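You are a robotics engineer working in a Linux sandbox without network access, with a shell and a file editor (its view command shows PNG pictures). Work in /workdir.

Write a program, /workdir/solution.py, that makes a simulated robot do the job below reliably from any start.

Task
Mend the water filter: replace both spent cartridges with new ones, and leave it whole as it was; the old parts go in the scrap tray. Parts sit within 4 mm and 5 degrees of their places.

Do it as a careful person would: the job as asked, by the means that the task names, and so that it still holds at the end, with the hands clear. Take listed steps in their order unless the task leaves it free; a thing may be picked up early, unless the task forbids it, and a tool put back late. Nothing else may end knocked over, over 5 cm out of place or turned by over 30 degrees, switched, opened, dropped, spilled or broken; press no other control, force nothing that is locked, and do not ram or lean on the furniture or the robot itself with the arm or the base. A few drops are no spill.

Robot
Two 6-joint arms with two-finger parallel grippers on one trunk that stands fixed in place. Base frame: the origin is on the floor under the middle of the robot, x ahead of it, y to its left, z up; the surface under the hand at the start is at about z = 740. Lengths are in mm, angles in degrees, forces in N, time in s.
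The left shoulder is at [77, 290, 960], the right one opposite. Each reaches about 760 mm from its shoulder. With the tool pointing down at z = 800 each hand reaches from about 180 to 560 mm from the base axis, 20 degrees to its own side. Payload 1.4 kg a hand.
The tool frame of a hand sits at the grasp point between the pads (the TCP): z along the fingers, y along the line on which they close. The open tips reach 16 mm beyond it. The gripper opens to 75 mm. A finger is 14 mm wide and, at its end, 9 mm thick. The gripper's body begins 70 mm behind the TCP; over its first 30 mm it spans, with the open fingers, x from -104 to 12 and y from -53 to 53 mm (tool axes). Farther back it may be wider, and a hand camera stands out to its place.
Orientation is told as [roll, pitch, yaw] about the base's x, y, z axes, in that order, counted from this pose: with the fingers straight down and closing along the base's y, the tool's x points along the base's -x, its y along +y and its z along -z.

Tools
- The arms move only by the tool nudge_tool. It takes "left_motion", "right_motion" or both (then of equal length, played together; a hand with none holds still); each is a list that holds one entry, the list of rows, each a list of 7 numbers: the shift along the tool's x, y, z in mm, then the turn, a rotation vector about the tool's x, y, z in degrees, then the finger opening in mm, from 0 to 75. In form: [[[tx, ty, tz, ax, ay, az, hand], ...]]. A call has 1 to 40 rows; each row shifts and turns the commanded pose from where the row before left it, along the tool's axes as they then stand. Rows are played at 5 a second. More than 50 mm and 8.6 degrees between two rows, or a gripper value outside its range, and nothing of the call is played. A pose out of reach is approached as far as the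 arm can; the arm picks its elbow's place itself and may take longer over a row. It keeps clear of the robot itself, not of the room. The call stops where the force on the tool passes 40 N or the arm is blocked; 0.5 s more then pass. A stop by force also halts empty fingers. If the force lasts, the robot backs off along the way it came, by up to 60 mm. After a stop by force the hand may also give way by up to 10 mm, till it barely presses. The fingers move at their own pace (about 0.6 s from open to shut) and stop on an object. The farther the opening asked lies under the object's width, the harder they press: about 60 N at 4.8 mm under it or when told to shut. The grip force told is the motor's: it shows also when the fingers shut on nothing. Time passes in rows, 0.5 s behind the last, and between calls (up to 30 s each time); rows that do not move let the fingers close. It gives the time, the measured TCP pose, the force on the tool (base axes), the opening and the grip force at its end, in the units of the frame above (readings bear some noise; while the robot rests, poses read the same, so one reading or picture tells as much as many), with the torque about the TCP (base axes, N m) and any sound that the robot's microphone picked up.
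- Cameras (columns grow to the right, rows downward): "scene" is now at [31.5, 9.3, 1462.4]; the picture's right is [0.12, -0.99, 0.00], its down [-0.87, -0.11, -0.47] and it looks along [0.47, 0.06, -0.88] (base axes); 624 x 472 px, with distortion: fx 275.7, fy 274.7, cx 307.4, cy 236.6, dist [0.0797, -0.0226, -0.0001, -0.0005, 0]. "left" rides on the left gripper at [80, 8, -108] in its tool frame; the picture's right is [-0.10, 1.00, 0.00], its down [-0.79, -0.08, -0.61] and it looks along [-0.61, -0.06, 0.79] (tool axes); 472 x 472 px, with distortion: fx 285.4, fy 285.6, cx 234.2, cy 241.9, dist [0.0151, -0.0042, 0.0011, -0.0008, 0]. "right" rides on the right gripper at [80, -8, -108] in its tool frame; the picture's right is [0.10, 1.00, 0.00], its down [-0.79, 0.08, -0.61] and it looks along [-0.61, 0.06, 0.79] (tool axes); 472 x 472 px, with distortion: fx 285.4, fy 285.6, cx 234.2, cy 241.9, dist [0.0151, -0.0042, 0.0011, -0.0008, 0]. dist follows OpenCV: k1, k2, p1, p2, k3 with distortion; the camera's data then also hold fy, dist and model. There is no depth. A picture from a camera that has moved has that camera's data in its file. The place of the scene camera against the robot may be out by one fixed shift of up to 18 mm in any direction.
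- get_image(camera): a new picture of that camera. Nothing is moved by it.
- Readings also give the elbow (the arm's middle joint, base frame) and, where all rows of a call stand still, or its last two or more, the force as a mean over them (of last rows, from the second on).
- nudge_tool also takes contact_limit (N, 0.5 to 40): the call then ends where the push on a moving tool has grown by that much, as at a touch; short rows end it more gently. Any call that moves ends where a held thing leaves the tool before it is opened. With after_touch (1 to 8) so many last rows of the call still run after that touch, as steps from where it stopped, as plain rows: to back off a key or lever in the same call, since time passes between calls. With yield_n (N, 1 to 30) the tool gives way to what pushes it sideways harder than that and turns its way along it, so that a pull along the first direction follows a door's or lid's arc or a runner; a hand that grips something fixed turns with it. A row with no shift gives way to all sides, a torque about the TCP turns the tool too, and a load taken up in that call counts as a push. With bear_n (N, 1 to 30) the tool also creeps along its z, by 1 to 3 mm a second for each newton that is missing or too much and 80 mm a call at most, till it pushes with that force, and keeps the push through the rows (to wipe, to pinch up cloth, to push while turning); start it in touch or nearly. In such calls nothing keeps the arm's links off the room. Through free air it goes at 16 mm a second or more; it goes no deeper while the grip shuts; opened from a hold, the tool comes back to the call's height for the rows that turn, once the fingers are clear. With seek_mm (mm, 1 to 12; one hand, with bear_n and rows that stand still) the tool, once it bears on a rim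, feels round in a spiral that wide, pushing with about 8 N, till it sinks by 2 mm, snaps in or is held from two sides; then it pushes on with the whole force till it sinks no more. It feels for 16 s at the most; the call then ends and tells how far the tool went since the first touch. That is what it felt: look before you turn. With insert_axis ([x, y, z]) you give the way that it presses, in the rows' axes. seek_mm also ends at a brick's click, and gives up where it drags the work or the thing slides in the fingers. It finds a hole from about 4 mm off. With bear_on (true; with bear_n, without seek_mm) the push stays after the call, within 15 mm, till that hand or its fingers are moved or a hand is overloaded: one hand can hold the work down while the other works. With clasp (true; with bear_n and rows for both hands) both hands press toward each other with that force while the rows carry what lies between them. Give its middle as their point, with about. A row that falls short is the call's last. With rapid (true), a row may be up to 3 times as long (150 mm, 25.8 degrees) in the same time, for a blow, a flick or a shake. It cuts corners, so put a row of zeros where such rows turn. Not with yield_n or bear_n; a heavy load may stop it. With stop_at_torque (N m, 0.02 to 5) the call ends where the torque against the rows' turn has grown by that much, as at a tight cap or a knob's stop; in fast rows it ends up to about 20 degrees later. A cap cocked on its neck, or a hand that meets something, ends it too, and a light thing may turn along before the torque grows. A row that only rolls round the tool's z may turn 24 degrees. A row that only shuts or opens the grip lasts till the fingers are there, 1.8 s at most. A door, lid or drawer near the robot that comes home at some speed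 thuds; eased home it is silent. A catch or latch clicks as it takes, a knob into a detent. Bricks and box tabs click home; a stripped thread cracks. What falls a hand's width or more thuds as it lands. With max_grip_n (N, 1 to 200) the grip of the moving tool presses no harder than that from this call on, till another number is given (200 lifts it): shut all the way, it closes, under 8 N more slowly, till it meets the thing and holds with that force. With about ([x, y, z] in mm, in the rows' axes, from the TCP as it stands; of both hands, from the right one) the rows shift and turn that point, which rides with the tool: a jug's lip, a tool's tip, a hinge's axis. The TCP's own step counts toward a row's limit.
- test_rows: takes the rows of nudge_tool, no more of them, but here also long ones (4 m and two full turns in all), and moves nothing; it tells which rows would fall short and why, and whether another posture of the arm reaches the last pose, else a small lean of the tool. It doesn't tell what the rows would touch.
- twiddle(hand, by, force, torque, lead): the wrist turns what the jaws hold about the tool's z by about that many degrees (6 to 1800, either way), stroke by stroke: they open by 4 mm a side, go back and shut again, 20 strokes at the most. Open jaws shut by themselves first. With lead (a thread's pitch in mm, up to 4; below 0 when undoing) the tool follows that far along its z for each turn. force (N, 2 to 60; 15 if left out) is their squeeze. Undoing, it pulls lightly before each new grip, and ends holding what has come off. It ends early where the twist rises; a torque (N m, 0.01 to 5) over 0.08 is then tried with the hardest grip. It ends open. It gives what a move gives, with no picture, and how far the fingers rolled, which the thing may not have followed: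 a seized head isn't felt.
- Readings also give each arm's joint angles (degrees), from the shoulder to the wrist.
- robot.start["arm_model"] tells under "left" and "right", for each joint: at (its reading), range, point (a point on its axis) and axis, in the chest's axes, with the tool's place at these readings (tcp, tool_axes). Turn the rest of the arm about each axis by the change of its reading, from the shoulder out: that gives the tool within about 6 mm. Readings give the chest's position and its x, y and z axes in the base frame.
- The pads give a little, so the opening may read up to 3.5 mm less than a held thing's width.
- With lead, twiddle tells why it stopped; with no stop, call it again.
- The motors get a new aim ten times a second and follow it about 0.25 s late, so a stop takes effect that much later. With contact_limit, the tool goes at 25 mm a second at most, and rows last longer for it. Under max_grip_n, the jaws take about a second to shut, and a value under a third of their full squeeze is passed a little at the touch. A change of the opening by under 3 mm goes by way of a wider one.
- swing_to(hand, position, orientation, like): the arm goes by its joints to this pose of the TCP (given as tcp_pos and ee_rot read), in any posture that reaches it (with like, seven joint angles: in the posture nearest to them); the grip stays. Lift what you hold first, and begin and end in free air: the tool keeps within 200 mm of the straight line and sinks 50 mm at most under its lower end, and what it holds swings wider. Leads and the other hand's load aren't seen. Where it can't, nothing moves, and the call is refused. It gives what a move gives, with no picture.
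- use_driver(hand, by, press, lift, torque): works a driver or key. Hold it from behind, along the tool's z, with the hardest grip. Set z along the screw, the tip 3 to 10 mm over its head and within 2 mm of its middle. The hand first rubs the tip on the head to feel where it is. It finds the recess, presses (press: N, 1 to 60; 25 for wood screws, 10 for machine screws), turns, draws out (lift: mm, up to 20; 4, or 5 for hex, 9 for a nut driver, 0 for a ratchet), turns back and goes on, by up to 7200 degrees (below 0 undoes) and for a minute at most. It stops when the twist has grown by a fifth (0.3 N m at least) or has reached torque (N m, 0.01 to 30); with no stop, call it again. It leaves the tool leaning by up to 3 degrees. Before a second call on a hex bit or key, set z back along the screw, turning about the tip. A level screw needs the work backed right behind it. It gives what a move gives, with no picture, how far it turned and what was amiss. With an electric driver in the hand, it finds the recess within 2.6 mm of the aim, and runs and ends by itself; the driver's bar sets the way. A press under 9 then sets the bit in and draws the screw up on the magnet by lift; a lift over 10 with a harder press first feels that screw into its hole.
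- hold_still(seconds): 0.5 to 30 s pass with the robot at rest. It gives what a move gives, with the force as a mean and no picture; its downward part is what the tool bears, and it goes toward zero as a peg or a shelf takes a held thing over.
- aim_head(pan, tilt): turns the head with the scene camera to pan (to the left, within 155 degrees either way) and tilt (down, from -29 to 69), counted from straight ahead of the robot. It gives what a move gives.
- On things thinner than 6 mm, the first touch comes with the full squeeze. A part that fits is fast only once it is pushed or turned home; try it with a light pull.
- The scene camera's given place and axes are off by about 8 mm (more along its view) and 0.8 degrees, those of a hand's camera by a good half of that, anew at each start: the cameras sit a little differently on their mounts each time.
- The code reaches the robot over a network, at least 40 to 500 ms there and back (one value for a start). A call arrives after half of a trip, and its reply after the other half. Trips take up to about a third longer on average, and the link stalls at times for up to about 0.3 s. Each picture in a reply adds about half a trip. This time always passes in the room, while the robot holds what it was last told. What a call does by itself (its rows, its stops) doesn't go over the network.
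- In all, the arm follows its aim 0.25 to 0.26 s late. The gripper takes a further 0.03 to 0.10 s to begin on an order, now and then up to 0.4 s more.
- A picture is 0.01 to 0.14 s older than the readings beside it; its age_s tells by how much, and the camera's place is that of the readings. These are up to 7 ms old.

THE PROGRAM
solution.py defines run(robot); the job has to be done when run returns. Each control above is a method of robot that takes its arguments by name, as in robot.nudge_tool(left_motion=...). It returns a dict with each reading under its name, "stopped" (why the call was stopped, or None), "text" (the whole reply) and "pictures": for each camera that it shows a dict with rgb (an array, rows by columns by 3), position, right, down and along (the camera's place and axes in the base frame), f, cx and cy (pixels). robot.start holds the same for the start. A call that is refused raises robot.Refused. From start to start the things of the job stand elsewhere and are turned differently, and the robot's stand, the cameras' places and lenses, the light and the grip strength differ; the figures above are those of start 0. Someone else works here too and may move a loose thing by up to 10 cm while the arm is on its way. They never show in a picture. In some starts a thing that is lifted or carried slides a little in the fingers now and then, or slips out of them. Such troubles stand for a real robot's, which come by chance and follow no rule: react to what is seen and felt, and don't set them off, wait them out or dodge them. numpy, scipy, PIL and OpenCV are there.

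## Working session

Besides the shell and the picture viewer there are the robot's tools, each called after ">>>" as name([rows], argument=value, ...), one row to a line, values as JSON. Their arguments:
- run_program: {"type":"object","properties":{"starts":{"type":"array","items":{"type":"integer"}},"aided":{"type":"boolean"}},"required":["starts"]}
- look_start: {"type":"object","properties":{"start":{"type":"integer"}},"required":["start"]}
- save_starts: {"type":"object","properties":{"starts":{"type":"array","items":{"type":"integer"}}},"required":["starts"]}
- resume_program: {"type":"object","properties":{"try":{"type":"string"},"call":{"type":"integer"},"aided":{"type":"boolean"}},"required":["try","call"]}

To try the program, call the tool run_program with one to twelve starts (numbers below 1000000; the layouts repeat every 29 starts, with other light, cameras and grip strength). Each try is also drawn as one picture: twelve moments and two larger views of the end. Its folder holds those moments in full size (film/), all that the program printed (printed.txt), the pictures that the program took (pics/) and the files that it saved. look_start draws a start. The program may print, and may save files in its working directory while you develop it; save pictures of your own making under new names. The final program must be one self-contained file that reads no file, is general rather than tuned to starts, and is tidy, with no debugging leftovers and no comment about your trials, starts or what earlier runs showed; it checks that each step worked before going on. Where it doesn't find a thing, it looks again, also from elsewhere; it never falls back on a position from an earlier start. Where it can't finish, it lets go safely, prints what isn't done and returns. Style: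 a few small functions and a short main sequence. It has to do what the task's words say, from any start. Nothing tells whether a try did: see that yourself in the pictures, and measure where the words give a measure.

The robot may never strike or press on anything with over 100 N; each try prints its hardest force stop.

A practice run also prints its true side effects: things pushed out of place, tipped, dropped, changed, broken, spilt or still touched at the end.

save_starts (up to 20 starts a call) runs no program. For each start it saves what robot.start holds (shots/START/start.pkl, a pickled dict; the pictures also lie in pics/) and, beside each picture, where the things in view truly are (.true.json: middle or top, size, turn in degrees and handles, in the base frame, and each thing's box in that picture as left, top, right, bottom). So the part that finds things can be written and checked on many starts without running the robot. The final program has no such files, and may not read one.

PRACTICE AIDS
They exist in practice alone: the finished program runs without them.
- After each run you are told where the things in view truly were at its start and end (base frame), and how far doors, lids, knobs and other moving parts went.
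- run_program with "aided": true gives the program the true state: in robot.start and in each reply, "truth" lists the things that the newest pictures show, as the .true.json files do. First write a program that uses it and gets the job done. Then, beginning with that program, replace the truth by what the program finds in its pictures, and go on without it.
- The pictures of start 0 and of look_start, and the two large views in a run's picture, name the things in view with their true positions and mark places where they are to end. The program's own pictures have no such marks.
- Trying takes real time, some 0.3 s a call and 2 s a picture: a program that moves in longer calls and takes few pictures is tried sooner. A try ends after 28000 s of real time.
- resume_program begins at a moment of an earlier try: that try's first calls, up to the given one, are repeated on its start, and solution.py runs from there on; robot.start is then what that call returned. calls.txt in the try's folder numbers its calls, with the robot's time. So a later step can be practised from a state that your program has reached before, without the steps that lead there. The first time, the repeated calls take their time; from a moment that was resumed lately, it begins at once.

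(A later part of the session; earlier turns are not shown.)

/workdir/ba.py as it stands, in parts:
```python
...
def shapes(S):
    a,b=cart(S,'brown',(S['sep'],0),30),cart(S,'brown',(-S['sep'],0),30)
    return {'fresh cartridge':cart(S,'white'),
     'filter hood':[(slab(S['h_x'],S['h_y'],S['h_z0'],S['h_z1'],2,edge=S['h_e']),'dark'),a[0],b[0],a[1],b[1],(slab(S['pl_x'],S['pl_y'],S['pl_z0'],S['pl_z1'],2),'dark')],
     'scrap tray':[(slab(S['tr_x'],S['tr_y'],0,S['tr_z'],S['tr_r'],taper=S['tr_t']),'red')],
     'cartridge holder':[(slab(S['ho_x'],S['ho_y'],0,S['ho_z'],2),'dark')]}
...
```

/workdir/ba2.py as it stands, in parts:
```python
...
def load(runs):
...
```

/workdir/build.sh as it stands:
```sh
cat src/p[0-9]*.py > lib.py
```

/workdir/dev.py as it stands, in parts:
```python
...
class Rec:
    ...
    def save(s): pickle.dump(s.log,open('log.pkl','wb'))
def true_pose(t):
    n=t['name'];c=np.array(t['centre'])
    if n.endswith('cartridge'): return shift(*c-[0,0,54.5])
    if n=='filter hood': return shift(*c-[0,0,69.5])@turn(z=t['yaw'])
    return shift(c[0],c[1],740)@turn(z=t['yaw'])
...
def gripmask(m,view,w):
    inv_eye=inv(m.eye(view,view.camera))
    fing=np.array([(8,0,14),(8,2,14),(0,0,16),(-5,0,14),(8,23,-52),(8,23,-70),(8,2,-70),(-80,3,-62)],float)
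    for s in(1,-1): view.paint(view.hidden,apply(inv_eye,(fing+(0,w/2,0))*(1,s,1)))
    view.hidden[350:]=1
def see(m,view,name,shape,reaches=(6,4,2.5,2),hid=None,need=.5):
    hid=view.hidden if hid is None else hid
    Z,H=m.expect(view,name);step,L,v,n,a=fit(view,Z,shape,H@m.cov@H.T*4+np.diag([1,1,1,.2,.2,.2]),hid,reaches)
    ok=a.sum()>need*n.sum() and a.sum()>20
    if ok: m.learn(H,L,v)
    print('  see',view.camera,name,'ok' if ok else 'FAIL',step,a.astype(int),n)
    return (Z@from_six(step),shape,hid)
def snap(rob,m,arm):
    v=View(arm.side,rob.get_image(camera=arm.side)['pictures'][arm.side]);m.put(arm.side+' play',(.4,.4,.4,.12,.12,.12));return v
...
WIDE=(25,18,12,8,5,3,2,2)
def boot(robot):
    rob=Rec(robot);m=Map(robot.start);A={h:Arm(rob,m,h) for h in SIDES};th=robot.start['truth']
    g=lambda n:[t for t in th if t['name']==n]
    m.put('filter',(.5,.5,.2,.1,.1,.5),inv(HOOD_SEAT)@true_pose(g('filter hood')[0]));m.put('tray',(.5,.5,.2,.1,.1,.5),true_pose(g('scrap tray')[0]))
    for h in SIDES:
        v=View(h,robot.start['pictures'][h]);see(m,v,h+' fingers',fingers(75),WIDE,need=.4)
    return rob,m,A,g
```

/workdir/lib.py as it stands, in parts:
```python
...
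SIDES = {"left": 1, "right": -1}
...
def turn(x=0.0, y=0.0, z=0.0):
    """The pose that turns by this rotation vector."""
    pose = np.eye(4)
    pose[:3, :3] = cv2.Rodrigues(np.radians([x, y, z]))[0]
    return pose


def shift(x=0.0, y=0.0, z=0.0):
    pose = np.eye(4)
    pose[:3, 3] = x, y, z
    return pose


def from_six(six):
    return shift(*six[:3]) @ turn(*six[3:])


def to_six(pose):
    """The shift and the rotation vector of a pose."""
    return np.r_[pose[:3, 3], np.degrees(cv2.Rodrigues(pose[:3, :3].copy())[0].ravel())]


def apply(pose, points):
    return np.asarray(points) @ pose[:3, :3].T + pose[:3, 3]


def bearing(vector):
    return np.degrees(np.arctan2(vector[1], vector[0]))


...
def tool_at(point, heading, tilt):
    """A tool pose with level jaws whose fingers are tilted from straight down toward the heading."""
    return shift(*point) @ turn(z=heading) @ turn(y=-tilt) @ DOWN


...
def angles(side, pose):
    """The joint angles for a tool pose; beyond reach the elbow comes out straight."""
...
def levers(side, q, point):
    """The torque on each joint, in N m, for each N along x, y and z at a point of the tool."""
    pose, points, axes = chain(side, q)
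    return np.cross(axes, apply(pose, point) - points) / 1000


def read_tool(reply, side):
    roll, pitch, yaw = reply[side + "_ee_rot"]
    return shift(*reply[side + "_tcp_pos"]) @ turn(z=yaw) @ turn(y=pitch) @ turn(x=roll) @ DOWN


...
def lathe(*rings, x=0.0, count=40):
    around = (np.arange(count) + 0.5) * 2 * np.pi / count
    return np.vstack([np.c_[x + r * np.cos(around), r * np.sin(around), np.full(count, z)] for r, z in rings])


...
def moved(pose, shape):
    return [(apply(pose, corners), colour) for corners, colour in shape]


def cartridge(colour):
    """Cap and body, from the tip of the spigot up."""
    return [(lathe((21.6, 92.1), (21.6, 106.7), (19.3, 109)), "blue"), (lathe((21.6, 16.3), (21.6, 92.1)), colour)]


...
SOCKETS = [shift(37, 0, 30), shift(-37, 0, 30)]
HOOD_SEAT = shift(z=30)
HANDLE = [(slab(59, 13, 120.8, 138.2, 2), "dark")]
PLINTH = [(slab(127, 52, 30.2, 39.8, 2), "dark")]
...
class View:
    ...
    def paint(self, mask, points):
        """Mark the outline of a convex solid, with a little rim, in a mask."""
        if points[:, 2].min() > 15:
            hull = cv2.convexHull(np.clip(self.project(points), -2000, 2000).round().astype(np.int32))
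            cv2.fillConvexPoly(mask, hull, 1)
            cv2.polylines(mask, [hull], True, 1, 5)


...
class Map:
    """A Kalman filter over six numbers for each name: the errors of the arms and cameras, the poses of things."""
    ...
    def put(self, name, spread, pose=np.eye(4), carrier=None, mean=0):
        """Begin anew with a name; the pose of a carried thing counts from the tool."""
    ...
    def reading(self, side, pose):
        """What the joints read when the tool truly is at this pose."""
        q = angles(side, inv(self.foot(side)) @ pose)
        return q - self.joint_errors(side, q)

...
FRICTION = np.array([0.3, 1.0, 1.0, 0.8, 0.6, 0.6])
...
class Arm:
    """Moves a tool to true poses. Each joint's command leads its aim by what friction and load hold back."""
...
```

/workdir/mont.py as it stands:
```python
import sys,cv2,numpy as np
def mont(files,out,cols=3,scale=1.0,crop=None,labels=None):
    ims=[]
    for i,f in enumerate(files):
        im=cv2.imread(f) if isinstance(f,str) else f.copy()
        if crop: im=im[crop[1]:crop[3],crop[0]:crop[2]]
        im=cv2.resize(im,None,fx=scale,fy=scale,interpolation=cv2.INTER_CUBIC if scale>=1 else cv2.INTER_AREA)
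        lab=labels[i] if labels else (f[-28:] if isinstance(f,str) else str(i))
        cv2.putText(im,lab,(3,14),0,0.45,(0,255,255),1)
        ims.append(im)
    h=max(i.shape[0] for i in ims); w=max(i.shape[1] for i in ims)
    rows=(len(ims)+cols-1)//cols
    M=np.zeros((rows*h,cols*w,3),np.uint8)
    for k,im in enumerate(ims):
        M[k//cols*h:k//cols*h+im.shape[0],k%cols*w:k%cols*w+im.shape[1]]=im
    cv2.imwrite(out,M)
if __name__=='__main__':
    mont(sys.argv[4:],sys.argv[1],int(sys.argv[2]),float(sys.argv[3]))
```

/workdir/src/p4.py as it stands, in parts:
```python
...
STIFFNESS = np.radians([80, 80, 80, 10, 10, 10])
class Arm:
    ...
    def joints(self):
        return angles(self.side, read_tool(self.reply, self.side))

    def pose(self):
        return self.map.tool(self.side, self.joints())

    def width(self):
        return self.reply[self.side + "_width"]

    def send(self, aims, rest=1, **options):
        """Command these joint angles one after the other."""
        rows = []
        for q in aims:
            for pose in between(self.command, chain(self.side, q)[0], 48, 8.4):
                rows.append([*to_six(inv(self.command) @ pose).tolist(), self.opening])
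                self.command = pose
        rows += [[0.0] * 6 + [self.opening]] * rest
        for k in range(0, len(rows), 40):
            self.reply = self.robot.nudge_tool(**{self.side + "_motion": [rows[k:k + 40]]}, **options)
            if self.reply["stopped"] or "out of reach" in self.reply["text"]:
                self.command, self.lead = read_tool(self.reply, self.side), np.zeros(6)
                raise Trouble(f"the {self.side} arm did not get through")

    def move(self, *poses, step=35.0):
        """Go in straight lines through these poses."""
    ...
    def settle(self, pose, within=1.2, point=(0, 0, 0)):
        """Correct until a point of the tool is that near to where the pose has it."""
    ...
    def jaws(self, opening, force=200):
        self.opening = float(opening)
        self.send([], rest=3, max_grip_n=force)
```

View /workdir/v/a.png

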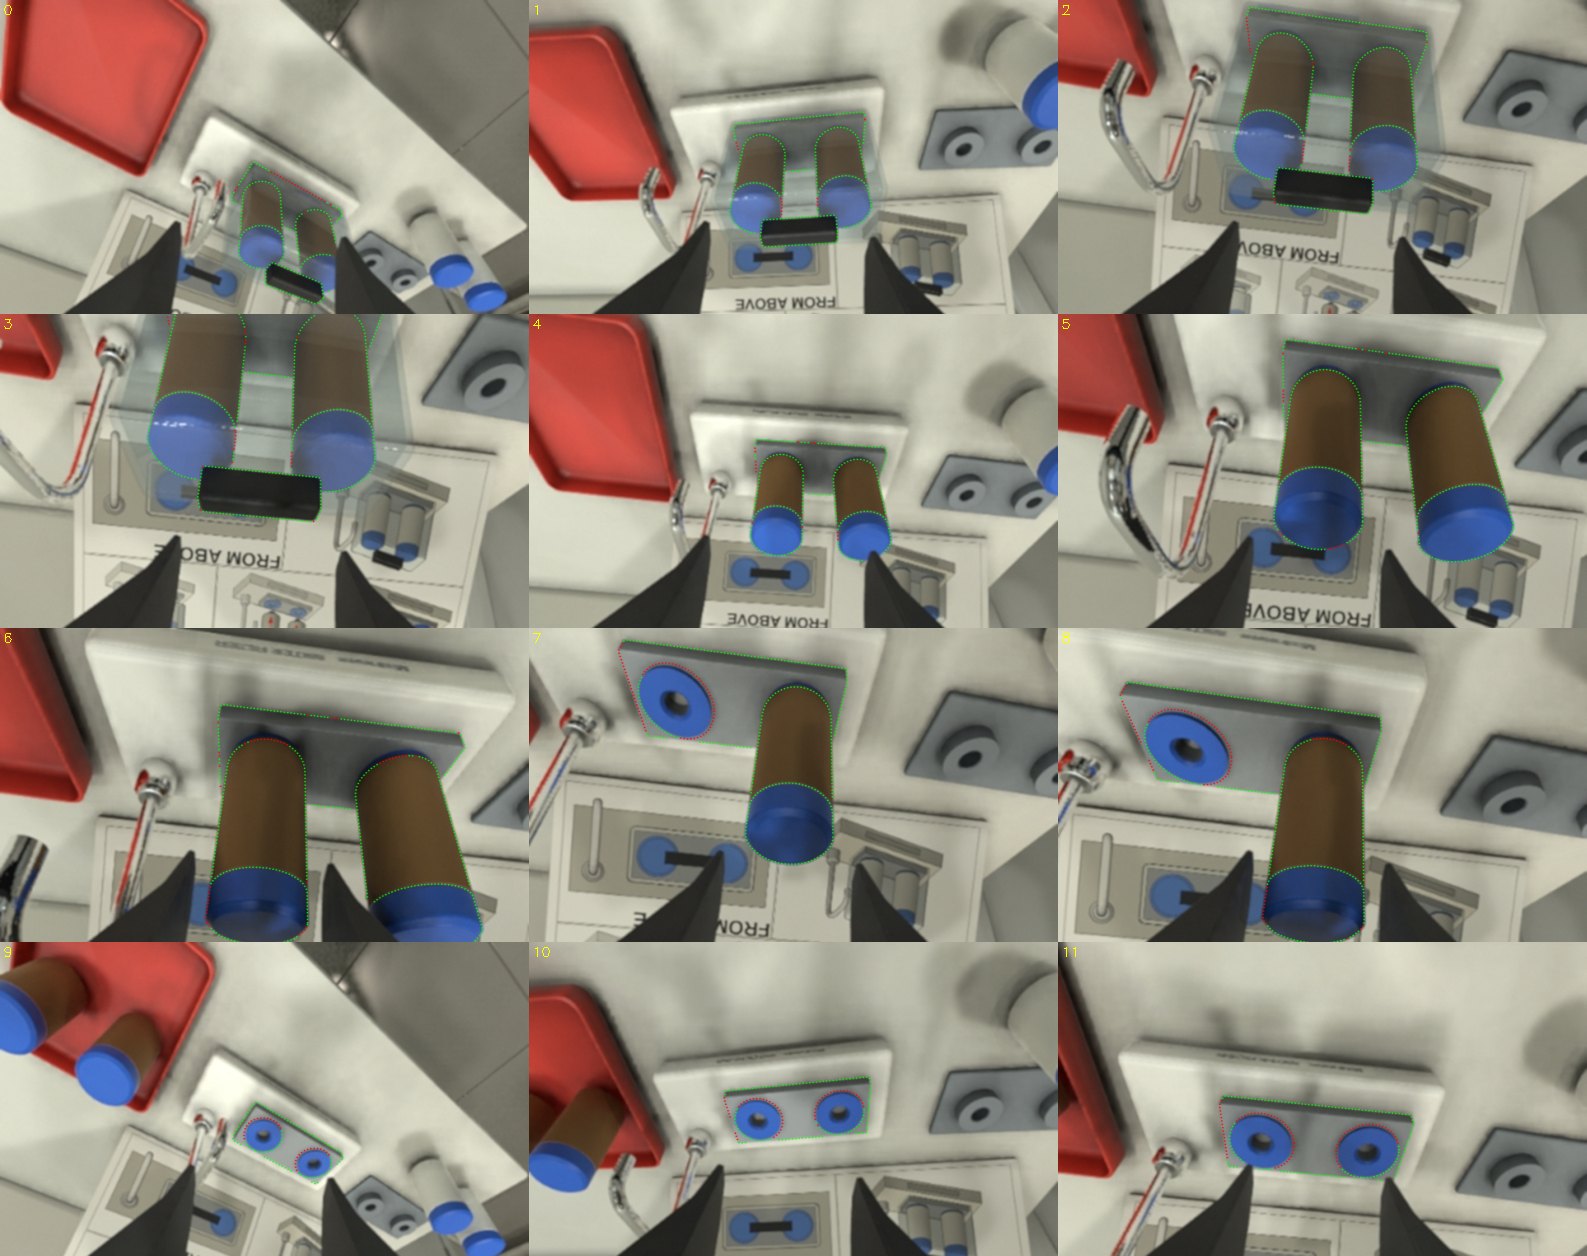

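```bash
cd /workdir
sed -i 's/def send(self, aims, rest=1,/def send(self, aims, rest=3,/' src/p4.py; sh build.sh
cat > solution.py <<'E'
import sys;sys.path.insert(0,'/workdir')
from dev import *
def ring(r=20.8,z0=40,z1=43): return [(lathe((r,z0),(r,z1))-[0,0,30],'blue')]
def fshape(hood,cs):
    s=moved(HOOD_SEAT,HANDLE) if hood else []
    s+=[x for k in(0,1) for S,c in zip(SOCKETS,cs) if c for x in moved(S,cartridge(c))[k:k+1]]
    s+=[x for S,c in zip(SOCKETS,cs) if not c for x in moved(S,ring())]
    return s+PLINTH
def run(robot):
  rob,m,A,g=boot(robot);L,R=A['left'],A['right'];m.put('filter',(3,3,.2,.1,.1,2),m.pose('filter'))
  import dev;P_=print;dev.print=lambda *a:None if 'see' in a[0] and 'FAIL' not in a else P_(*a)
  cs=['brown','brown'];hood=1
  try:
    L.move(tool_at([280,330,1010],0,15));F=m.pose('filter');c=F[:3,3];az=bearing(F[:3,1])
    def look(a,re=(6,4,2.5,2),held=None):
        v=snap(rob,m,a);gripmask(m,v,a.width())
        if held:
            Z=see(m,v,held,cartridge('white'),re,need=.3)[0];print('  held',to_six(m.pose(held)))
            for s,_ in cartridge('white'):v.paint(v.hidden,apply(Z,s))
        see(m,v,'filter',fshape(hood,cs),re);return v
    for d,a,t in(([-90,-100,260],30,10),([-70,0,250],-10,15),([-30,0,230],az,30)):
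        R.move(tool_at(c+d,a,t));look(R,re=WIDE)
    F=m.pose('filter');G=tool_at(apply(F,[0,0,165]),az,32)@shift(z=-7)
    R.move(shift(z=30)@G);R.settle(shift(z=30)@G);look(R)
    R.move(G,step=10);R.settle(G);R.jaws(0)
    R.move(shift(z=165)@G,step=10);hood=0
    t=m.pose('tray')[:3,3];PH=P=tool_at([t[0]-20,t[1]-180,740+135],-15,32)@shift(z=-7)
    R.move(shift(z=195)@P);snap(rob,m,R);R.move(shift(z=10)@P);R.settle(shift(z=10)@P);snap(rob,m,R);R.move(shift(z=-4)@P,step=5)
    R.jaws(75);snap(rob,m,R);m.put('hood',(5,5,.3,.1,.1,3),shift(t[0]-20,t[1]-180,740)@turn(z=-105))
    for Q in(shift(-20,0,50)@P,shift(-40,60,60)@P@turn(z=30),shift(-20,0,80)@P@turn(y=20)):
        R.move(Q);v=snap(rob,m,R);gripmask(m,v,75);see(m,v,'hood',HANDLE,WIDE)
    R.move(tool_at(c+[-80,-30,240],0,15));look(R)
    for k in(0,1):
      F=m.pose('filter');G=tool_at(apply(F@SOCKETS[k],[0,0,92]),az,40)@shift(x=2)
      R.opening=62;R.move(shift(z=45)@G);look(R);R.move(G,step=10);R.settle(G);R.jaws(0);look(R)
      R.move(shift(z=40)@G,step=5);cs[k]=None;snap(rob,m,R);R.move(shift(z=165)@G,step=15)
      P=tool_at([t[0]+(30 if k else -30),t[1]-35,744+52],-90,-30)
      R.move(tool_at([t[0],t[1],1000],0,20),shift(z=120)@P,shift(z=10)@P);R.move(P,step=5);snap(rob,m,R);R.jaws(62);snap(rob,m,R);R.move(shift(z=150)@P,tool_at([t[0],t[1],1000],0,20))
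    for d,a,tt in(([-70,0,200],-10,15),([-30,0,130],az,10),([-30,-37,100],az+40,20)):
        R.move(tool_at(c+d,a,tt));look(R)
    R.move(tool_at(c+[-50,-30,250],0,15),tool_at([280,-330,1010],0,15))
    for d,a,tt in(([-90,100,260],-30,10),([-70,0,200],10,15),([-30,0,150],az-20,30)):
        L.move(tool_at(c+d,a,tt));look(L,re=WIDE)
    L.move(tool_at(c+[-50,0,240],0,20))
    for k,(tr,th) in enumerate(zip(g('fresh cartridge')[::-1],(25,55))):
      m.put('c',(3,3,.3,.3,.3,.1),true_pose(tr));G=tool_at(apply(m.pose('c'),[0,0,92]),-10,th if th<40 else th)@shift(x=2)
      L.opening=66;L.move(shift(z=120)@G,shift(z=45)@G);v=snap(rob,m,L);gripmask(m,v,66);see(m,v,'c',cartridge('white'),WIDE,need=.3)
      G=tool_at(apply(m.pose('c'),[0,0,92]),-10,th)@shift(x=2);L.move(G,step=10);L.settle(G);snap(rob,m,L);L.jaws(0)
      m.put('c',(2,1,2,1,2,.1),inv(L.pose())@m.pose('c'),carrier='left');print('grip',L.width(),to_six(m.pose('c')))
      L.move(shift(z=150)@G,step=15)
      def aim(z): return m.pose('filter')@SOCKETS[k]@shift(z=z)@turn(z=-bearing(m.pose('filter')[:3,0])-10)@inv(m.pose('c'))
      L.move(aim(130),aim(45));look(L,held='c');L.move(aim(22),step=8);L.settle(aim(22),.8,m.pose('c')[:3,3]);look(L,held='c');L.settle(aim(20),.8,m.pose('c')[:3,3])
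      rel=lambda:to_six(inv(m.pose('filter')@SOCKETS[k])@L.pose()@m.pose('c'))[:5]
      print('hover',rel())
      for z in(14,8,2):L.move(aim(z),step=3);print(z,rel(),L.reply['left_wrist_force'])
      look(L,held='c');q0=m.reading('left',aim(0));lev=levers('left',q0,m.pose('c')[:3,3])
      for f in(4,8,12,16,20,25,30):
        L.send([q0-lev[:,2]*f/STIFFNESS]);print(f,rel(),L.reply['left_wrist_force'])
        if 'heard' in L.reply:break
      look(L,held='c');print('pressed',rel());L.send([q0]);L.jaws(66);cs[k]='white';look(L);L.move(shift(z=45)@aim(0));look(L);L.move(shift(z=130)@aim(0))
    L.move(tool_at([280,330,1010],0,15))
    G=m.pose('hood')@tool_at([0,0,135],90,32)@shift(z=-7);R.opening=75
    R.move(shift(z=40)@G);v=snap(rob,m,R);gripmask(m,v,75);see(m,v,'hood',HANDLE,WIDE)
    G=m.pose('hood')@tool_at([0,0,135],90,32)@shift(z=-7);R.move(G,step=10);R.settle(G);R.jaws(0)
    m.put('hood',(2,1,2,.3,.3,1),inv(R.pose())@m.pose('hood'),carrier='right');v=snap(rob,m,R);gripmask(m,v,59);see(m,v,'hood',HANDLE);print('hood',to_six(m.pose('hood')))
    aim=lambda z:m.pose('filter')@HOOD_SEAT@shift(z=z)@inv(m.pose('hood'))
    rel=lambda:to_six(inv(m.pose('filter')@HOOD_SEAT)@R.pose()@m.pose('hood'))
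    R.move(shift(z=195)@G,aim(165));R.settle(aim(165),2)
    for z in(120,80,40,18):
        R.move(aim(z),step=10);R.settle(aim(z),1.2,m.pose('hood')[:3,3]);look(R);print(z,rel())
    R.settle(aim(16),.8,m.pose('hood')[:3,3])
    for z in(8,0,-8):R.move(aim(z),step=3);print(z,rel(),R.reply['right_wrist_force'])
    snap(rob,m,R);R.jaws(75);hood=1;R.move(shift(z=40)@aim(0));look(R)
  finally: rob.save()
E
```

```text
(no output)
```

>>> run_program(starts=[9], aided=true)

```text
start 9: the program crashed; ended at 5 s after 3 calls; force stops 0; side effects: none; picture: runs/009_start9/film.png
truly, at the start (base frame, mm): water filter middle [447.0, -35.0, 828.0], turned -87.0 degrees; filter hood middle [450.0, -14.0, 839.0], turned -87.0 degrees; fresh cartridge middle [385.0, 252.0, 794.0], turned 60.0 degrees; fresh cartridge middle [382.0, 172.0, 794.0], turned 141.0 degrees; spent cartridge middle [448.0, 23.0, 825.0], turned -87.0 degrees; spent cartridge middle [452.0, -51.0, 825.0], turned -87.0 degrees; filter scrap top [435.0, -240.0, 744.0], turned -90.0 degrees; scrap tray middle [435.0, -240.0, 755.0], turned -90.0 degrees; cartridge holder middle [470.0, 200.0, 751.0], turned -90.0 degrees; filter leaflet middle [649.0, 31.0, 873.0], turned -88.0 degrees
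truly, at the end (base frame, mm): water filter middle [447.0, -35.0, 828.0], turned -87.0 degrees; filter hood middle [450.0, -14.0, 839.0], turned -87.0 degrees; fresh cartridge middle [385.0, 252.0, 794.0], turned 60.0 degrees; fresh cartridge middle [382.0, 172.0, 794.0], turned 141.0 degrees; spent cartridge middle [448.0, 23.0, 825.0], turned -87.0 degrees; spent cartridge middle [452.0, -51.0, 825.0], turned -87.0 degrees; filter scrap top [435.0, -240.0, 744.0], turned -90.0 degrees; scrap tray middle [435.0, -240.0, 755.0], turned -90.0 degrees; cartridge holder middle [470.0, 200.0, 751.0], turned -90.0 degrees; filter leaflet middle [649.0, 31.0, 873.0], turned -88.0 degrees
  see left left fingers ok [ 2.2 -4.1 -5.6  0.8 -0.2 -0.2] [39 39 36 37] [55 57 83 84]
  see right right fingers ok [-1.9 -0.3  6.7 -0.3 -0.3  0.2] [36 37 29 29] [51 51 68 69]
Traceback (most recent call last):
  File "solution.py", line 22, in run
    R.move(tool_at(c+d,a,t));look(R,re=WIDE)
                             ~~~~^^^^^^^^^^^
  File "solution.py", line 20, in look
    see(m,v,'filter',fshape(hood,cs),re);return v
    ~~~^^^^^^^^^^^^^^^^^^^^^^^^^^^^^^^^^
  File "/workdir/dev.py", line 38, in see
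    print('  see',view.camera,name,'ok' if ok else 'FAIL',step,a.astype(int),n)
    ~~~~~^^^^^^^^^^^^^^^^^^^^^^^^^^^^^^^^^^^^^^^^^^^^^^^^^^^^^^^^^^^^^^^^^^^^^^
  File "solution.py", line 11, in <lambda>
    import dev;P_=print;dev.print=lambda *a:None if 'see' in a[0] and 'FAIL' not in a else P_(*a)
                                                                      ^^^^^^^^^^^^^^^
ValueError: The truth value of an array with more than one element is ambiguous. Use a.any() or a.all()
```

```bash
cd /workdir && sed -i "s/None if 'see' in a\[0\] and 'FAIL' not in a else/None if 'see' in a[0] and a[3]=='ok' else/" solution.py && grep -n "dev.print" solution.py
```

```text
11:  import dev;P_=print;dev.print=lambda *a:None if 'see' in a[0] and a[3]=='ok' else P_(*a)
```

>>> run_program(starts=[9], aided=true)

```text
start 9: the program crashed; ended at 300 s after 194 calls; force stops 0; side effects: filter spent was dropped, not set down; filter spent was dropped, not set down; picture: runs/010_start9/film.png
truly, at the start (base frame, mm): water filter middle [447.0, -35.0, 828.0], turned -87.0 degrees; filter hood middle [450.0, -14.0, 839.0], turned -87.0 degrees; fresh cartridge middle [385.0, 252.0, 794.0], turned 60.0 degrees; fresh cartridge middle [382.0, 172.0, 794.0], turned 141.0 degrees; spent cartridge middle [448.0, 23.0, 825.0], turned -87.0 degrees; spent cartridge middle [452.0, -51.0, 825.0], turned -87.0 degrees; filter scrap top [435.0, -240.0, 744.0], turned -90.0 degrees; scrap tray middle [435.0, -240.0, 755.0], turned -90.0 degrees; cartridge holder middle [470.0, 200.0, 751.0], turned -90.0 degrees; filter leaflet middle [649.0, 31.0, 873.0], turned -88.0 degrees
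truly, at the end (base frame, mm): water filter middle [444.0, -35.0, 828.0], turned -88.0 degrees; filter hood middle [519.0, -420.0, 809.0], turned -109.0 degrees; fresh cartridge middle [450.0, 22.0, 826.0], turned 50.0 degrees; fresh cartridge middle [450.0, -50.0, 825.0], turned 131.0 degrees; spent cartridge middle [471.0, -235.0, 766.0], turned -3.0 degrees; spent cartridge middle [427.0, -224.0, 766.0], turned 176.0 degrees; filter scrap top [436.0, -236.0, 744.0], turned -89.0 degrees; scrap tray middle [436.0, -236.0, 755.0], turned -89.0 degrees; cartridge holder middle [470.0, 200.0, 751.0], turned -90.0 degrees
 57 83 84]
  see right right fingers ok [-1.9 -0.3  6.7 -0.3 -0.3  0.2] [36 37 29 29] [51 51 68 69]
   !! 57 None {'heard': 'pop'}
   !! 74 None {'heard': 'pop'}
grip 42.9 [  37.8    0.3   82.9  -13.8 -154.1    3.1]
  held [  37.4    0.8   83.   -13.6 -153.7    4. ]
  held [  37.5    0.7   82.9  -13.6 -153.7    4.1]
hover [-0.2 -0.7 20.1 -0.   0.2]
14 [-0.8 -2.2 13.7  0.   0.4] [5.1, -4.7, 1.0]
8 [-1.5 -0.1  6.5  0.1  0. ] [-1.0, -1.2, 2.2]
2 [-1.6 -0.2  4.6  0.1  0. ] [-0.5, -1.1, 3.9]
  held [  37.4    0.7   82.7  -13.6 -153.8    4.1]
4 [-0.9 -1.4  4.5  0.3  0. ] [-3.4, 1.4, 3.6]
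8 [-1.5 -1.8  1.   0.2  0.3] [-3.6, 2.7, 6.3]
12 [-1.6 -1.9 -0.8  0.1  0.5] [-3.9, 2.6, 9.8]
   !! 133 None {'heard': 'snap'}
16 [-2.8 -2.6 -5.3  0.1  1. ] [-2.0, -0.1, 13.6]
  held [  37.3    0.7   82.7  -13.6 -153.9    4.1]
pressed [-2.3 -2.1 -5.   0.5  1.1]
grip 42.9 [  72.9    0.5   52.7  -10.6 -124.7    6.1]
  held [  71.2    0.6   54.8  -10.9 -128.     5.6]
  held [  71.2    0.5   55.   -11.  -128.2    5.6]
hover [-0.3 -0.2 20.3  0.  -0. ]
14 [-2.8 -0.8 14.   0.3  0.3] [0.3, 0.0, 3.8]
8 [ 1.4 -2.3  9.  -0.5  0.1] [-0.2, 0.4, 3.4]
2 [ 0.8 -2.   6.  -0.3 -0.1] [-1.5, -0.5, 5.5]
  held [  71.2    0.5   55.2  -11.1 -128.2    5.5]
4 [-1.1 -1.1  4.9 -0.4 -0.1] [-4.6, 2.6, 5.9]
8 [-2.1 -1.8  3.1 -0.4  0.2] [-2.8, 2.2, 9.5]
   !! 170 None {'heard': 'snap'}
12 [-2.7 -3.3 -0.8 -0.4  0.7] [-2.3, 0.8, 11.8]
  held [  71.2    0.4   55.2  -11.1 -128.1    5.4]
pressed [-2.  -2.6 -0.3 -0.5  0.5]
  see right hood FAIL [-3.5 -1.7 -2.   0.2 -0.2 -0.4] [19] [95]
  see right hood FAIL [ 0.   0.   0.5 -0.  -0.1  0.3] [7] [77]
hood [  71.9   -1.2  121.1  109.3 -109.2  -31.5]
   !! 194 None {'right hand out of reach, approached as far as the arm can': "row 6 (row 6: the arm would meet the robot's body; short by 15.0 mm and 0.0 degrees)"}
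Traceback (most recent call last):
  File "solution.py", line 68, in run
    R.move(shift(z=195)@G,aim(165));R.settle(aim(165),2)
                                    ~~~~~~~~^^^^^^^^^^^^
  File "/workdir/lib.py", line 422, in settle
    self.send([goal + self.lead])
    ~~~~~~~~~^^^^^^^^^^^^^^^^^^^^
  File "/workdir/lib.py", line 399, in send
    raise Trouble(f"the {self.side} arm did not get through")
lib.Trouble: the right arm did not get through
```

View /workdir/runs/010_start9/film.png

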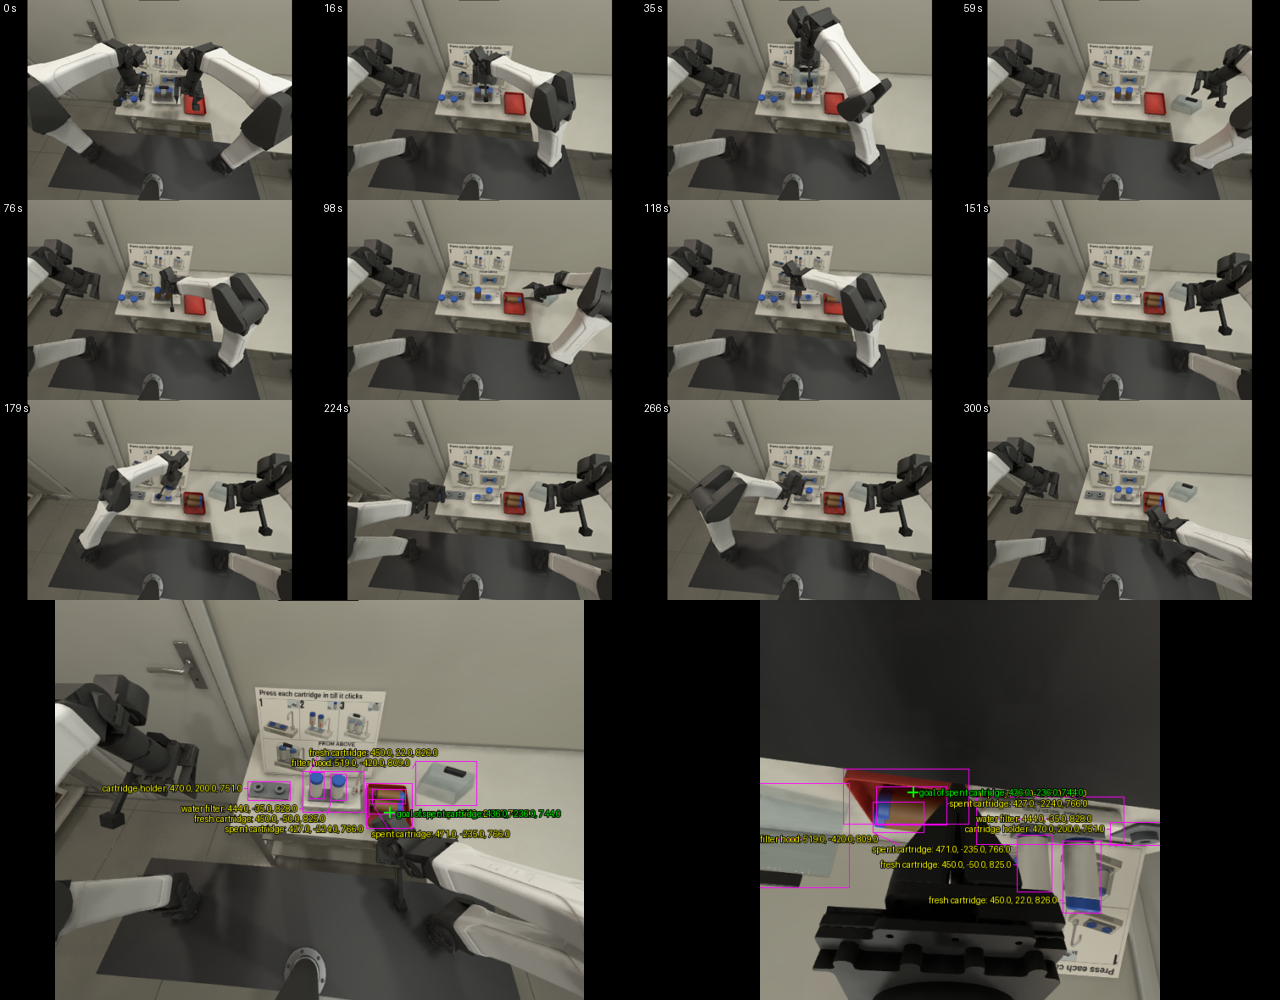

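```bash
cd /workdir && python - <<'E'
from dev import *
from mont import mont
log=pickle.load(open('runs/010_start9/log.pkl','rb'))
for i in range(186,len(log)):
    n,k,r=log[i]
    if n=='nudge_tool': print(i,len(k['right_motion'][0]),r['right_tcp_pos'],r['right_ee_rot'],r['right_joint angles'],np.array(k['right_motion'][0]).sum(0)[:6])
print(log[-1][2]['text'][:600])
pics=[(i,r['pictures'][k['camera']]['rgb'][...,::-1]) for i,(n,k,r) in enumerate(log) if n=='get_image']
print([i for i,_ in pics])
sel=[p for p in pics if 56<p[0]<92]
mont([p for _,p in sel],'v/a.png',5,.68,labels=[str(i) for i,_ in sel])
for i,(n,k,r) in enumerate(log):
    for t in r.get('truth',[]):
        if t['name']=='filter hood' and n=='get_image': print(i,t['centre'],t['yaw'],end=' | ')
E
```

```text
187 21 [445.9, -13.1, 1079.6] [0.2, -33.7, 3.6] [40.6, 43.6, 0.0, 21.8, 86.4, 109.3, 32.1] [ -87.9  405.4 -172.3   -9.1    0.5  -15.4]
188 4 [445.3, -16.5, 1068.9] [-1.5, -31.8, 4.1] [40.3, 45.0, 0.0, 21.3, 87.9, 109.4, 32.1] [ 2.2 -4.6  4.9  0.8  0.8  0.1]
189 4 [446.2, -16.7, 1072.0] [-1.3, -32.4, 3.8] [40.3, 45.1, 0.0, 20.6, 88.0, 109.7, 32.3] [-1.1 -0.3 -2.4 -0.5 -0.7  0.3]
190 4 [446.1, -17.2, 1059.7] [-2.2, -31.3, 4.2] [40.3, 42.7, 0.0, 28.0, 84.3, 109.7, 32.3] [ 0.7 -0.7 -0.5 -0.2 -0.4  0.2]
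191 4 [439.9, -22.9, 1066.2] [-1.0, -32.7, 3.5] [40.3, 35.9, 0.0, 38.9, 78.6, 109.7, 32.3] [ 3.4 -4.9 -6.3 -0.8 -1.2  0.5]
192 4 [424.5, -35.7, 1046.6] [-1.0, -32.7, 3.5] [40.3, 26.0, 0.0, 59.5, 67.9, 109.7, 32.3] [ 24.4 -12.4   7.3  -0.1  -0.1   0.1]
193 5 [376.9, -76.0, 989.7] [-0.5, -33.3, 3.2] [40.3, 8.3, 0.0, 96.1, 48.4, 109.7, 32.4] [ 75.5 -39.1  21.2  -0.1  -0.1   0.1]
194 9 [238.3, -191.5, 827.9] [-2.1, -31.4, 4.1] [40.7, -18.4, 0.0, 158.8, 14.6, 109.9, 32.8] [ 215.  -109.9   63.6    0.2    0.3   -0.1]
time_s: 300.2
left_tcp_pos: [279.2, 331.2, 1009.8]
left_ee_rot: [0.3, -11.1, 2.7]
left_wrist_force: [-2.8, -0.5, -2.6]
left_torque: [0.01, -0.03, 0.06]
left_width: 65.9
left_finger_force: 0.0
left_joint angles: [-7.6, -11.3, 0.0, 107.0, 73.1, 89.3, -4.9]
left_elbow: [30.2, 298.9, 1219.3]
right_tcp_pos: [238.3, -191.5, 827.9]
right_ee_rot: [-2.1, -31.4, 4.1]
right_wrist_force: [2.4, 3.2, -0.9]
right_torque: [-0.01, 0.07, 0.07]
right_width: 0.2
right_finger_force: 39.2
right_joint angles: [40.7, -18.4, 0.0, 158.8, 14.6, 109.9, 32.8]
right_elbow: [16.4, -342.2, 1210.7]
right hand out of reach, ap
[3, 5, 7, 17, 25, 32, 35, 37, 39, 41, 43, 45, 56, 58, 62, 64, 67, 73, 75, 79, 81, 84, 86, 88, 91, 93, 95, 98, 103, 107, 117, 129, 134, 137, 139, 142, 147, 151, 161, 167, 171, 174, 176, 180, 186]
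3 [450.0, -14.0, 839.0] -87.0 | 5 [450.0, -14.0, 839.0] -87.0 | 7 [450.0, -14.0, 839.0] -87.0 | 17 [450.0, -14.0, 839.0] -87.0 | 25 [411.0, -424.0, 999.0] -105.0 | 32 [413.0, -422.0, 819.0] -105.0 | 35 [416.0, -423.0, 809.0] -105.0 | 37 [416.0, -423.0, 809.0] -105.0 | 39 [416.0, -423.0, 809.0] -105.0 | 41 [416.0, -423.0, 809.0] -105.0 | 43 [416.0, -423.0, 809.0] -105.0 | 45 [416.0, -423.0, 809.0] -105.0 | 56 [416.0, -423.0, 809.0] -105.0 | 58 [416.0, -423.0, 809.0] -105.0 | 62 [471.0, -420.0, 809.0] -106.0 | 64 [482.0, -422.0, 809.0] -109.0 | 67 [473.0, -422.0, 809.0] -105.0 | 73 [473.0, -422.0, 809.0] -105.0 | 75 [473.0, -422.0, 809.0] -105.0 | 79 [512.0, -418.0, 809.0] -106.0 | 81 [526.0, -420.0, 809.0] -112.0 | 84 [519.0, -420.0, 809.0] -109.0 | 86 [519.0, -420.0, 809.0] -109.0 | 88 [519.0, -420.0, 809.0] -109.0 | 91 [519.0, -420.0, 809.0] -109.0 | 93 [519.0, -420.0, 809.0] -109.0 | 95 [519.0, -420.0, 809.0] -109.0 | 98 [519.0, -420.0, 809.0] -109.0 | 103 [519.0, -420.0, 809.0] -109.0 | 107 [519.0, -420.0, 809.0] -109.0 | 117 [519.0, -420.0, 809.0] -109.0 | 129 [519.0, -420.0, 809.0] -109.0 | 134 [519.0, -420.0, 809.0] -109.0 | 137 [519.0, -420.0, 809.0] -109.0 | 139 [519.0, -420.0, 809.0] -109.0 | 142 [519.0, -420.0, 809.0] -109.0 | 147 [519.0, -420.0, 809.0] -109.0 | 151 [519.0, -420.0, 809.0] -109.0 | 161 [519.0, -420.0, 809.0] -109.0 | 167 [519.0, -420.0, 809.0] -109.0 | 171 [519.0, -420.0, 809.0] -109.0 | 174 [519.0, -420.0, 809.0] -109.0 | 176 [519.0, -420.0, 809.0] -109.0 | 180 [519.0, -420.0, 809.0] -109.0 | 186 [519.0, -420.0, 809.0] -109.0 | 
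```

View /workdir/v/a.png

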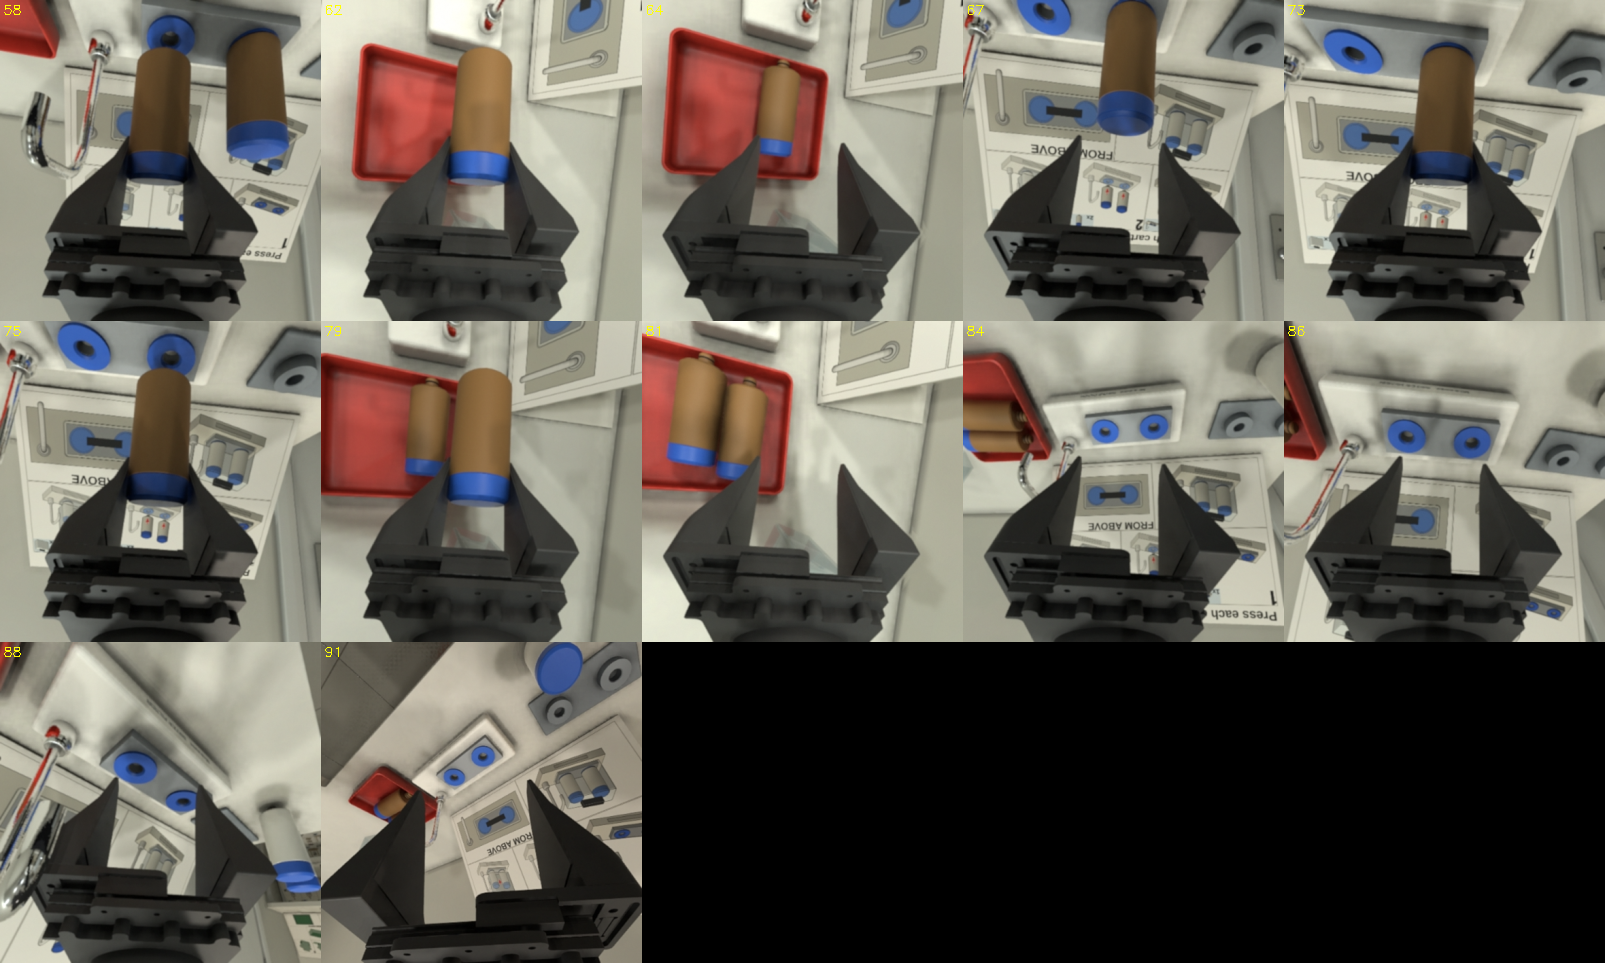

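```bash
cd /workdir
cat > an5.py <<'E'
from dev import *
import glob
np.set_printoptions(precision=2)
rows=[]
for f in sorted(glob.glob('runs/*/log.pkl')):
    log=pickle.load(open(f,'rb'))
    if log[0][0]!='start': print(f,'skip',log[0][0]);continue
    st=log[0][2];cmd={h:read_tool(st,h) for h in SIDES};q={h:angles(h,cmd[h]) for h in SIDES};n=0
    for nm,k,r in log[1:]:
        if nm=='swing_to': break
        if nm!='nudge_tool': continue
        for h in SIDES:
            if h+'_motion' not in k: continue
            path=[angles(h,cmd[h])]
            for row in k[h+'_motion'][0]:
                cmd[h]=cmd[h]@from_six(row[:6]);path.append(angles(h,cmd[h]))
            if r['stopped'] or 'out of reach' in r['text']: cmd[h]=read_tool(r,h);q[h]=angles(h,cmd[h]);continue
            q1=angles(h,read_tool(r,h));path=np.array(path)
            mono=np.abs(path[-1]-path[0])>0.98*np.abs(np.diff(path,axis=0)).sum(0)
            rows.append((f,h,q[h],q1,path[-1],mono,r[h+'_width'],-levers(h,q1,(-35,0,-95))[:,2]));q[h]=q1;n+=1
    print(f,n)
import collections
for j in range(6):
    print('joint',j)
    for f in sorted(set(r[0] for r in rows)):
      for h in SIDES:
        R=[r for r in rows if r[0]==f and r[1]==h and r[5][j] and r[6]>61]
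        out=''
        for lo,hi in((.15,1),(3,200)):
          for s in(1,-1):
            l=np.array([r[4][j]-r[3][j] for r in R if lo<s*(r[3][j]-r[2][j])<hi])
            out+=f' | {len(l):2d} {l.mean():5.2f} {l.std():.2f}' if len(l)>2 else ' |              '
        if len(R)>20: print('  ',f[5:16],h[0],out)
pickle.dump(rows,open('/tmp/rows.pkl','wb'))
E
python an5.py
```

```text
Traceback (most recent call last):
  File "/workdir/an5.py", line 7, in <module>
    if log[0][0]!='start': print(f,'skip',log[0][0]);continue
       ~~~~~~^^^
KeyError: 0
```

```bash
cd /workdir && python - <<'E'
import pickle,glob
for f in sorted(glob.glob('runs/*/log.pkl')):
    l=pickle.load(open(f,'rb'));print(f,type(l),len(l),type(l[0]),[type(x) for x in l[1]] if not isinstance(l[1],dict) else list(l[1])[:8])
E
sed -i "s/if log\[0\]\[0\]!='start': print(f,'skip',log\[0\]\[0\]);continue/if isinstance(log[0],dict) or log[0][0]!='start': continue/" an5.py; python an5.py
```

```text
runs/003_start0/log.pkl <class 'list'> 30 <class 'dict'> ['stopped', 'text', 'time_s', 'left_tcp_pos', 'left_ee_rot', 'left_wrist_force', 'left_torque', 'left_width']
runs/004_start16/log.pkl <class 'list'> 248 <class 'tuple'> [<class 'str'>, <class 'dict'>, <class 'dict'>]
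runs/004_start9/log.pkl <class 'list'> 248 <class 'tuple'> [<class 'str'>, <class 'dict'>, <class 'dict'>]
runs/005_start10/log.pkl <class 'list'> 245 <class 'tuple'> [<class 'str'>, <class 'dict'>, <class 'dict'>]
runs/005_start13/log.pkl <class 'list'> 253 <class 'tuple'> [<class 'str'>, <class 'dict'>, <class 'dict'>]
runs/005_start24/log.pkl <class 'list'> 242 <class 'tuple'> [<class 'str'>, <class 'dict'>, <class 'dict'>]
runs/006_start13/log.pkl <class 'list'> 48 <class 'tuple'> [<class 'str'>, <class 'dict'>, <class 'dict'>]
runs/007_start9/log.pkl <class 'list'> 57 <class 'tuple'> [<class 'str'>, <class 'dict'>, <class 'dict'>]
runs/008_start9/log.pkl <class 'list'> 108 <class 'tuple'> [<class 'str'>, <class 'dict'>, <class 'dict'>]
runs/009_start9/log.pkl <class 'list'> 4 <class 'tuple'> [<class 'str'>, <class 'dict'>, <class 'dict'>]
runs/010_start9/log.pkl <class 'list'> 195 <class 'tuple'> [<class 'str'>, <class 'dict'>, <class 'dict'>]Traceback (most recent call last):
  File "/workdir/an5.py", line 8, in <module>
    st=log[0][2];cmd={h:read_tool(st,h) for h in SIDES};q={h:angles(h,cmd[h]) for h in SIDES};n=0
                        ~~~~~~~~~^^^^^^
  File "/workdir/lib.py", line 120, in read_tool
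    roll, pitch, yaw = reply[side + "_ee_rot"]
                       ~~~~~^^^^^^^^^^^^^^^^^^
KeyError: 'left_ee_rot'
```

```bash
cd /workdir && python - <<'E'
import pickle
l=pickle.load(open('runs/005_start10/log.pkl','rb'));print([(a,list(b)[:4],list(c)[:4]) for a,b,c in l[:4]])
E
sed -i "s/st=log\[0\]\[2\];/st=log[0][2] if log[0][2] else log[0][1];/" an5.py; python an5.py
```

```text
[('start', ['stopped', 'text', 'time_s', 'left_tcp_pos'], []), ('swing', ['stopped', 'text', 'time_s', 'left_tcp_pos'], ['h', 'cmd']), ('swing', ['stopped', 'text', 'time_s', 'left_tcp_pos'], ['h', 'cmd']), ('go', ['stopped', 'text', 'time_s', 'left_tcp_pos'], ['h', 'cmd'])]
runs/004_start16/log.pkl 0
runs/004_start9/log.pkl 0
runs/005_start10/log.pkl 0
runs/005_start13/log.pkl 0
runs/005_start24/log.pkl 0
runs/006_start13/log.pkl 0
runs/007_start9/log.pkl 35
runs/008_start9/log.pkl 75
runs/009_start9/log.pkl 2
runs/010_start9/log.pkl 148
joint 0
   008_start9/ r  |               |               |  5  0.17 0.11 |  3 -0.45 0.09
   010_start9/ r  |               |               |  6  0.24 0.20 |  3 -0.45 0.20
joint 1
   008_start9/ r  |  5  1.35 0.12 |               |  7  1.11 0.40 |  5 -1.02 0.43
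   010_start9/ r  |  3  1.01 0.13 |  3 -0.73 0.04 | 10  1.06 0.22 |  5 -1.08 0.25
joint 2
   008_start9/ r  |               |  7 -1.26 0.27 |  7  0.40 0.34 |  9 -1.09 0.59
   010_start9/ r  |  3 -0.24 0.76 |  9 -1.04 0.13 |  9  0.58 0.25 |  5 -1.04 0.18
joint 3
   008_start9/ r  |  8  0.55 0.21 |  5 -0.48 0.21 |  5  1.01 0.16 |  9 -0.68 0.37
   010_start9/ r  |  7  0.71 0.23 |  5 -0.15 0.76 |               | 12 -0.59 0.28
joint 4
   008_start9/ r  |               |               |  4  0.69 0.07 |  3 -0.80 0.10
   010_start9/ r  |               |  3 -0.45 0.10 |  7  0.58 0.07 |              
joint 5
   008_start9/ r  |               |  5 -0.44 0.21 |  4  0.74 0.27 |  5 -0.91 0.22
   010_start9/ r  |  3  0.49 0.16 |  7 -0.39 0.21 |  5  0.51 0.12 |  6 -0.49 0.13
```

```bash
cd /workdir && cat > solution.py <<'E'
import sys;sys.path.insert(0,'/workdir')
from dev import *
np.set_printoptions(precision=2)
def run(robot):
  rob=Rec(robot);m=Map(robot.start);A={h:Arm(rob,m,h) for h in SIDES};R=A['right'];L=A['left'];out={}
  L.move(tool_at([280,330,1010],0,15))
  P=tool_at([400,-120,1000],10,30);R.move(P);q0=angles('right',P);o=[]
  for a in list(np.arange(0,2.01,.2))+list(np.arange(1.8,-2.01,-.2))+list(np.arange(-1.8,2.01,.2)):
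    R.send([q0+a*FRICTION],rest=2);o.append(np.r_[a,R.joints()-q0])
  out['stair']=np.array(o);o=[]
  rng=np.random.default_rng(0)
  for t in range(12):
    g=q0+rng.normal(0,2,6);amp=[1.5,1.3,1.15,1,.85,.7] if t<6 else [1.6,1.4,1.2,1,.8,.6]
    hold=2 if t<6 else 1
    R.send([g+FRICTION*a*(-1)**k for k,a in enumerate(amp) for _ in range(hold)]+[g],rest=2);o.append(R.joints()-g)
  out['dither']=np.array(o);o=[]
  for t in range(4):
    R.move(tool_at([400+50*(-1)**t,-120-100*(t%2),1000],10,30));R.reply=R.reply;x=[R.joints()]
    for k in range(3): R.reply=rob.hold_still(seconds=.5);x.append(R.joints())
    o.append(np.array(x)-x[-1])
  out['rest']=np.array(o)
  pickle.dump(out,open('out.pkl','wb'))
E
```

```text
(no output)
```

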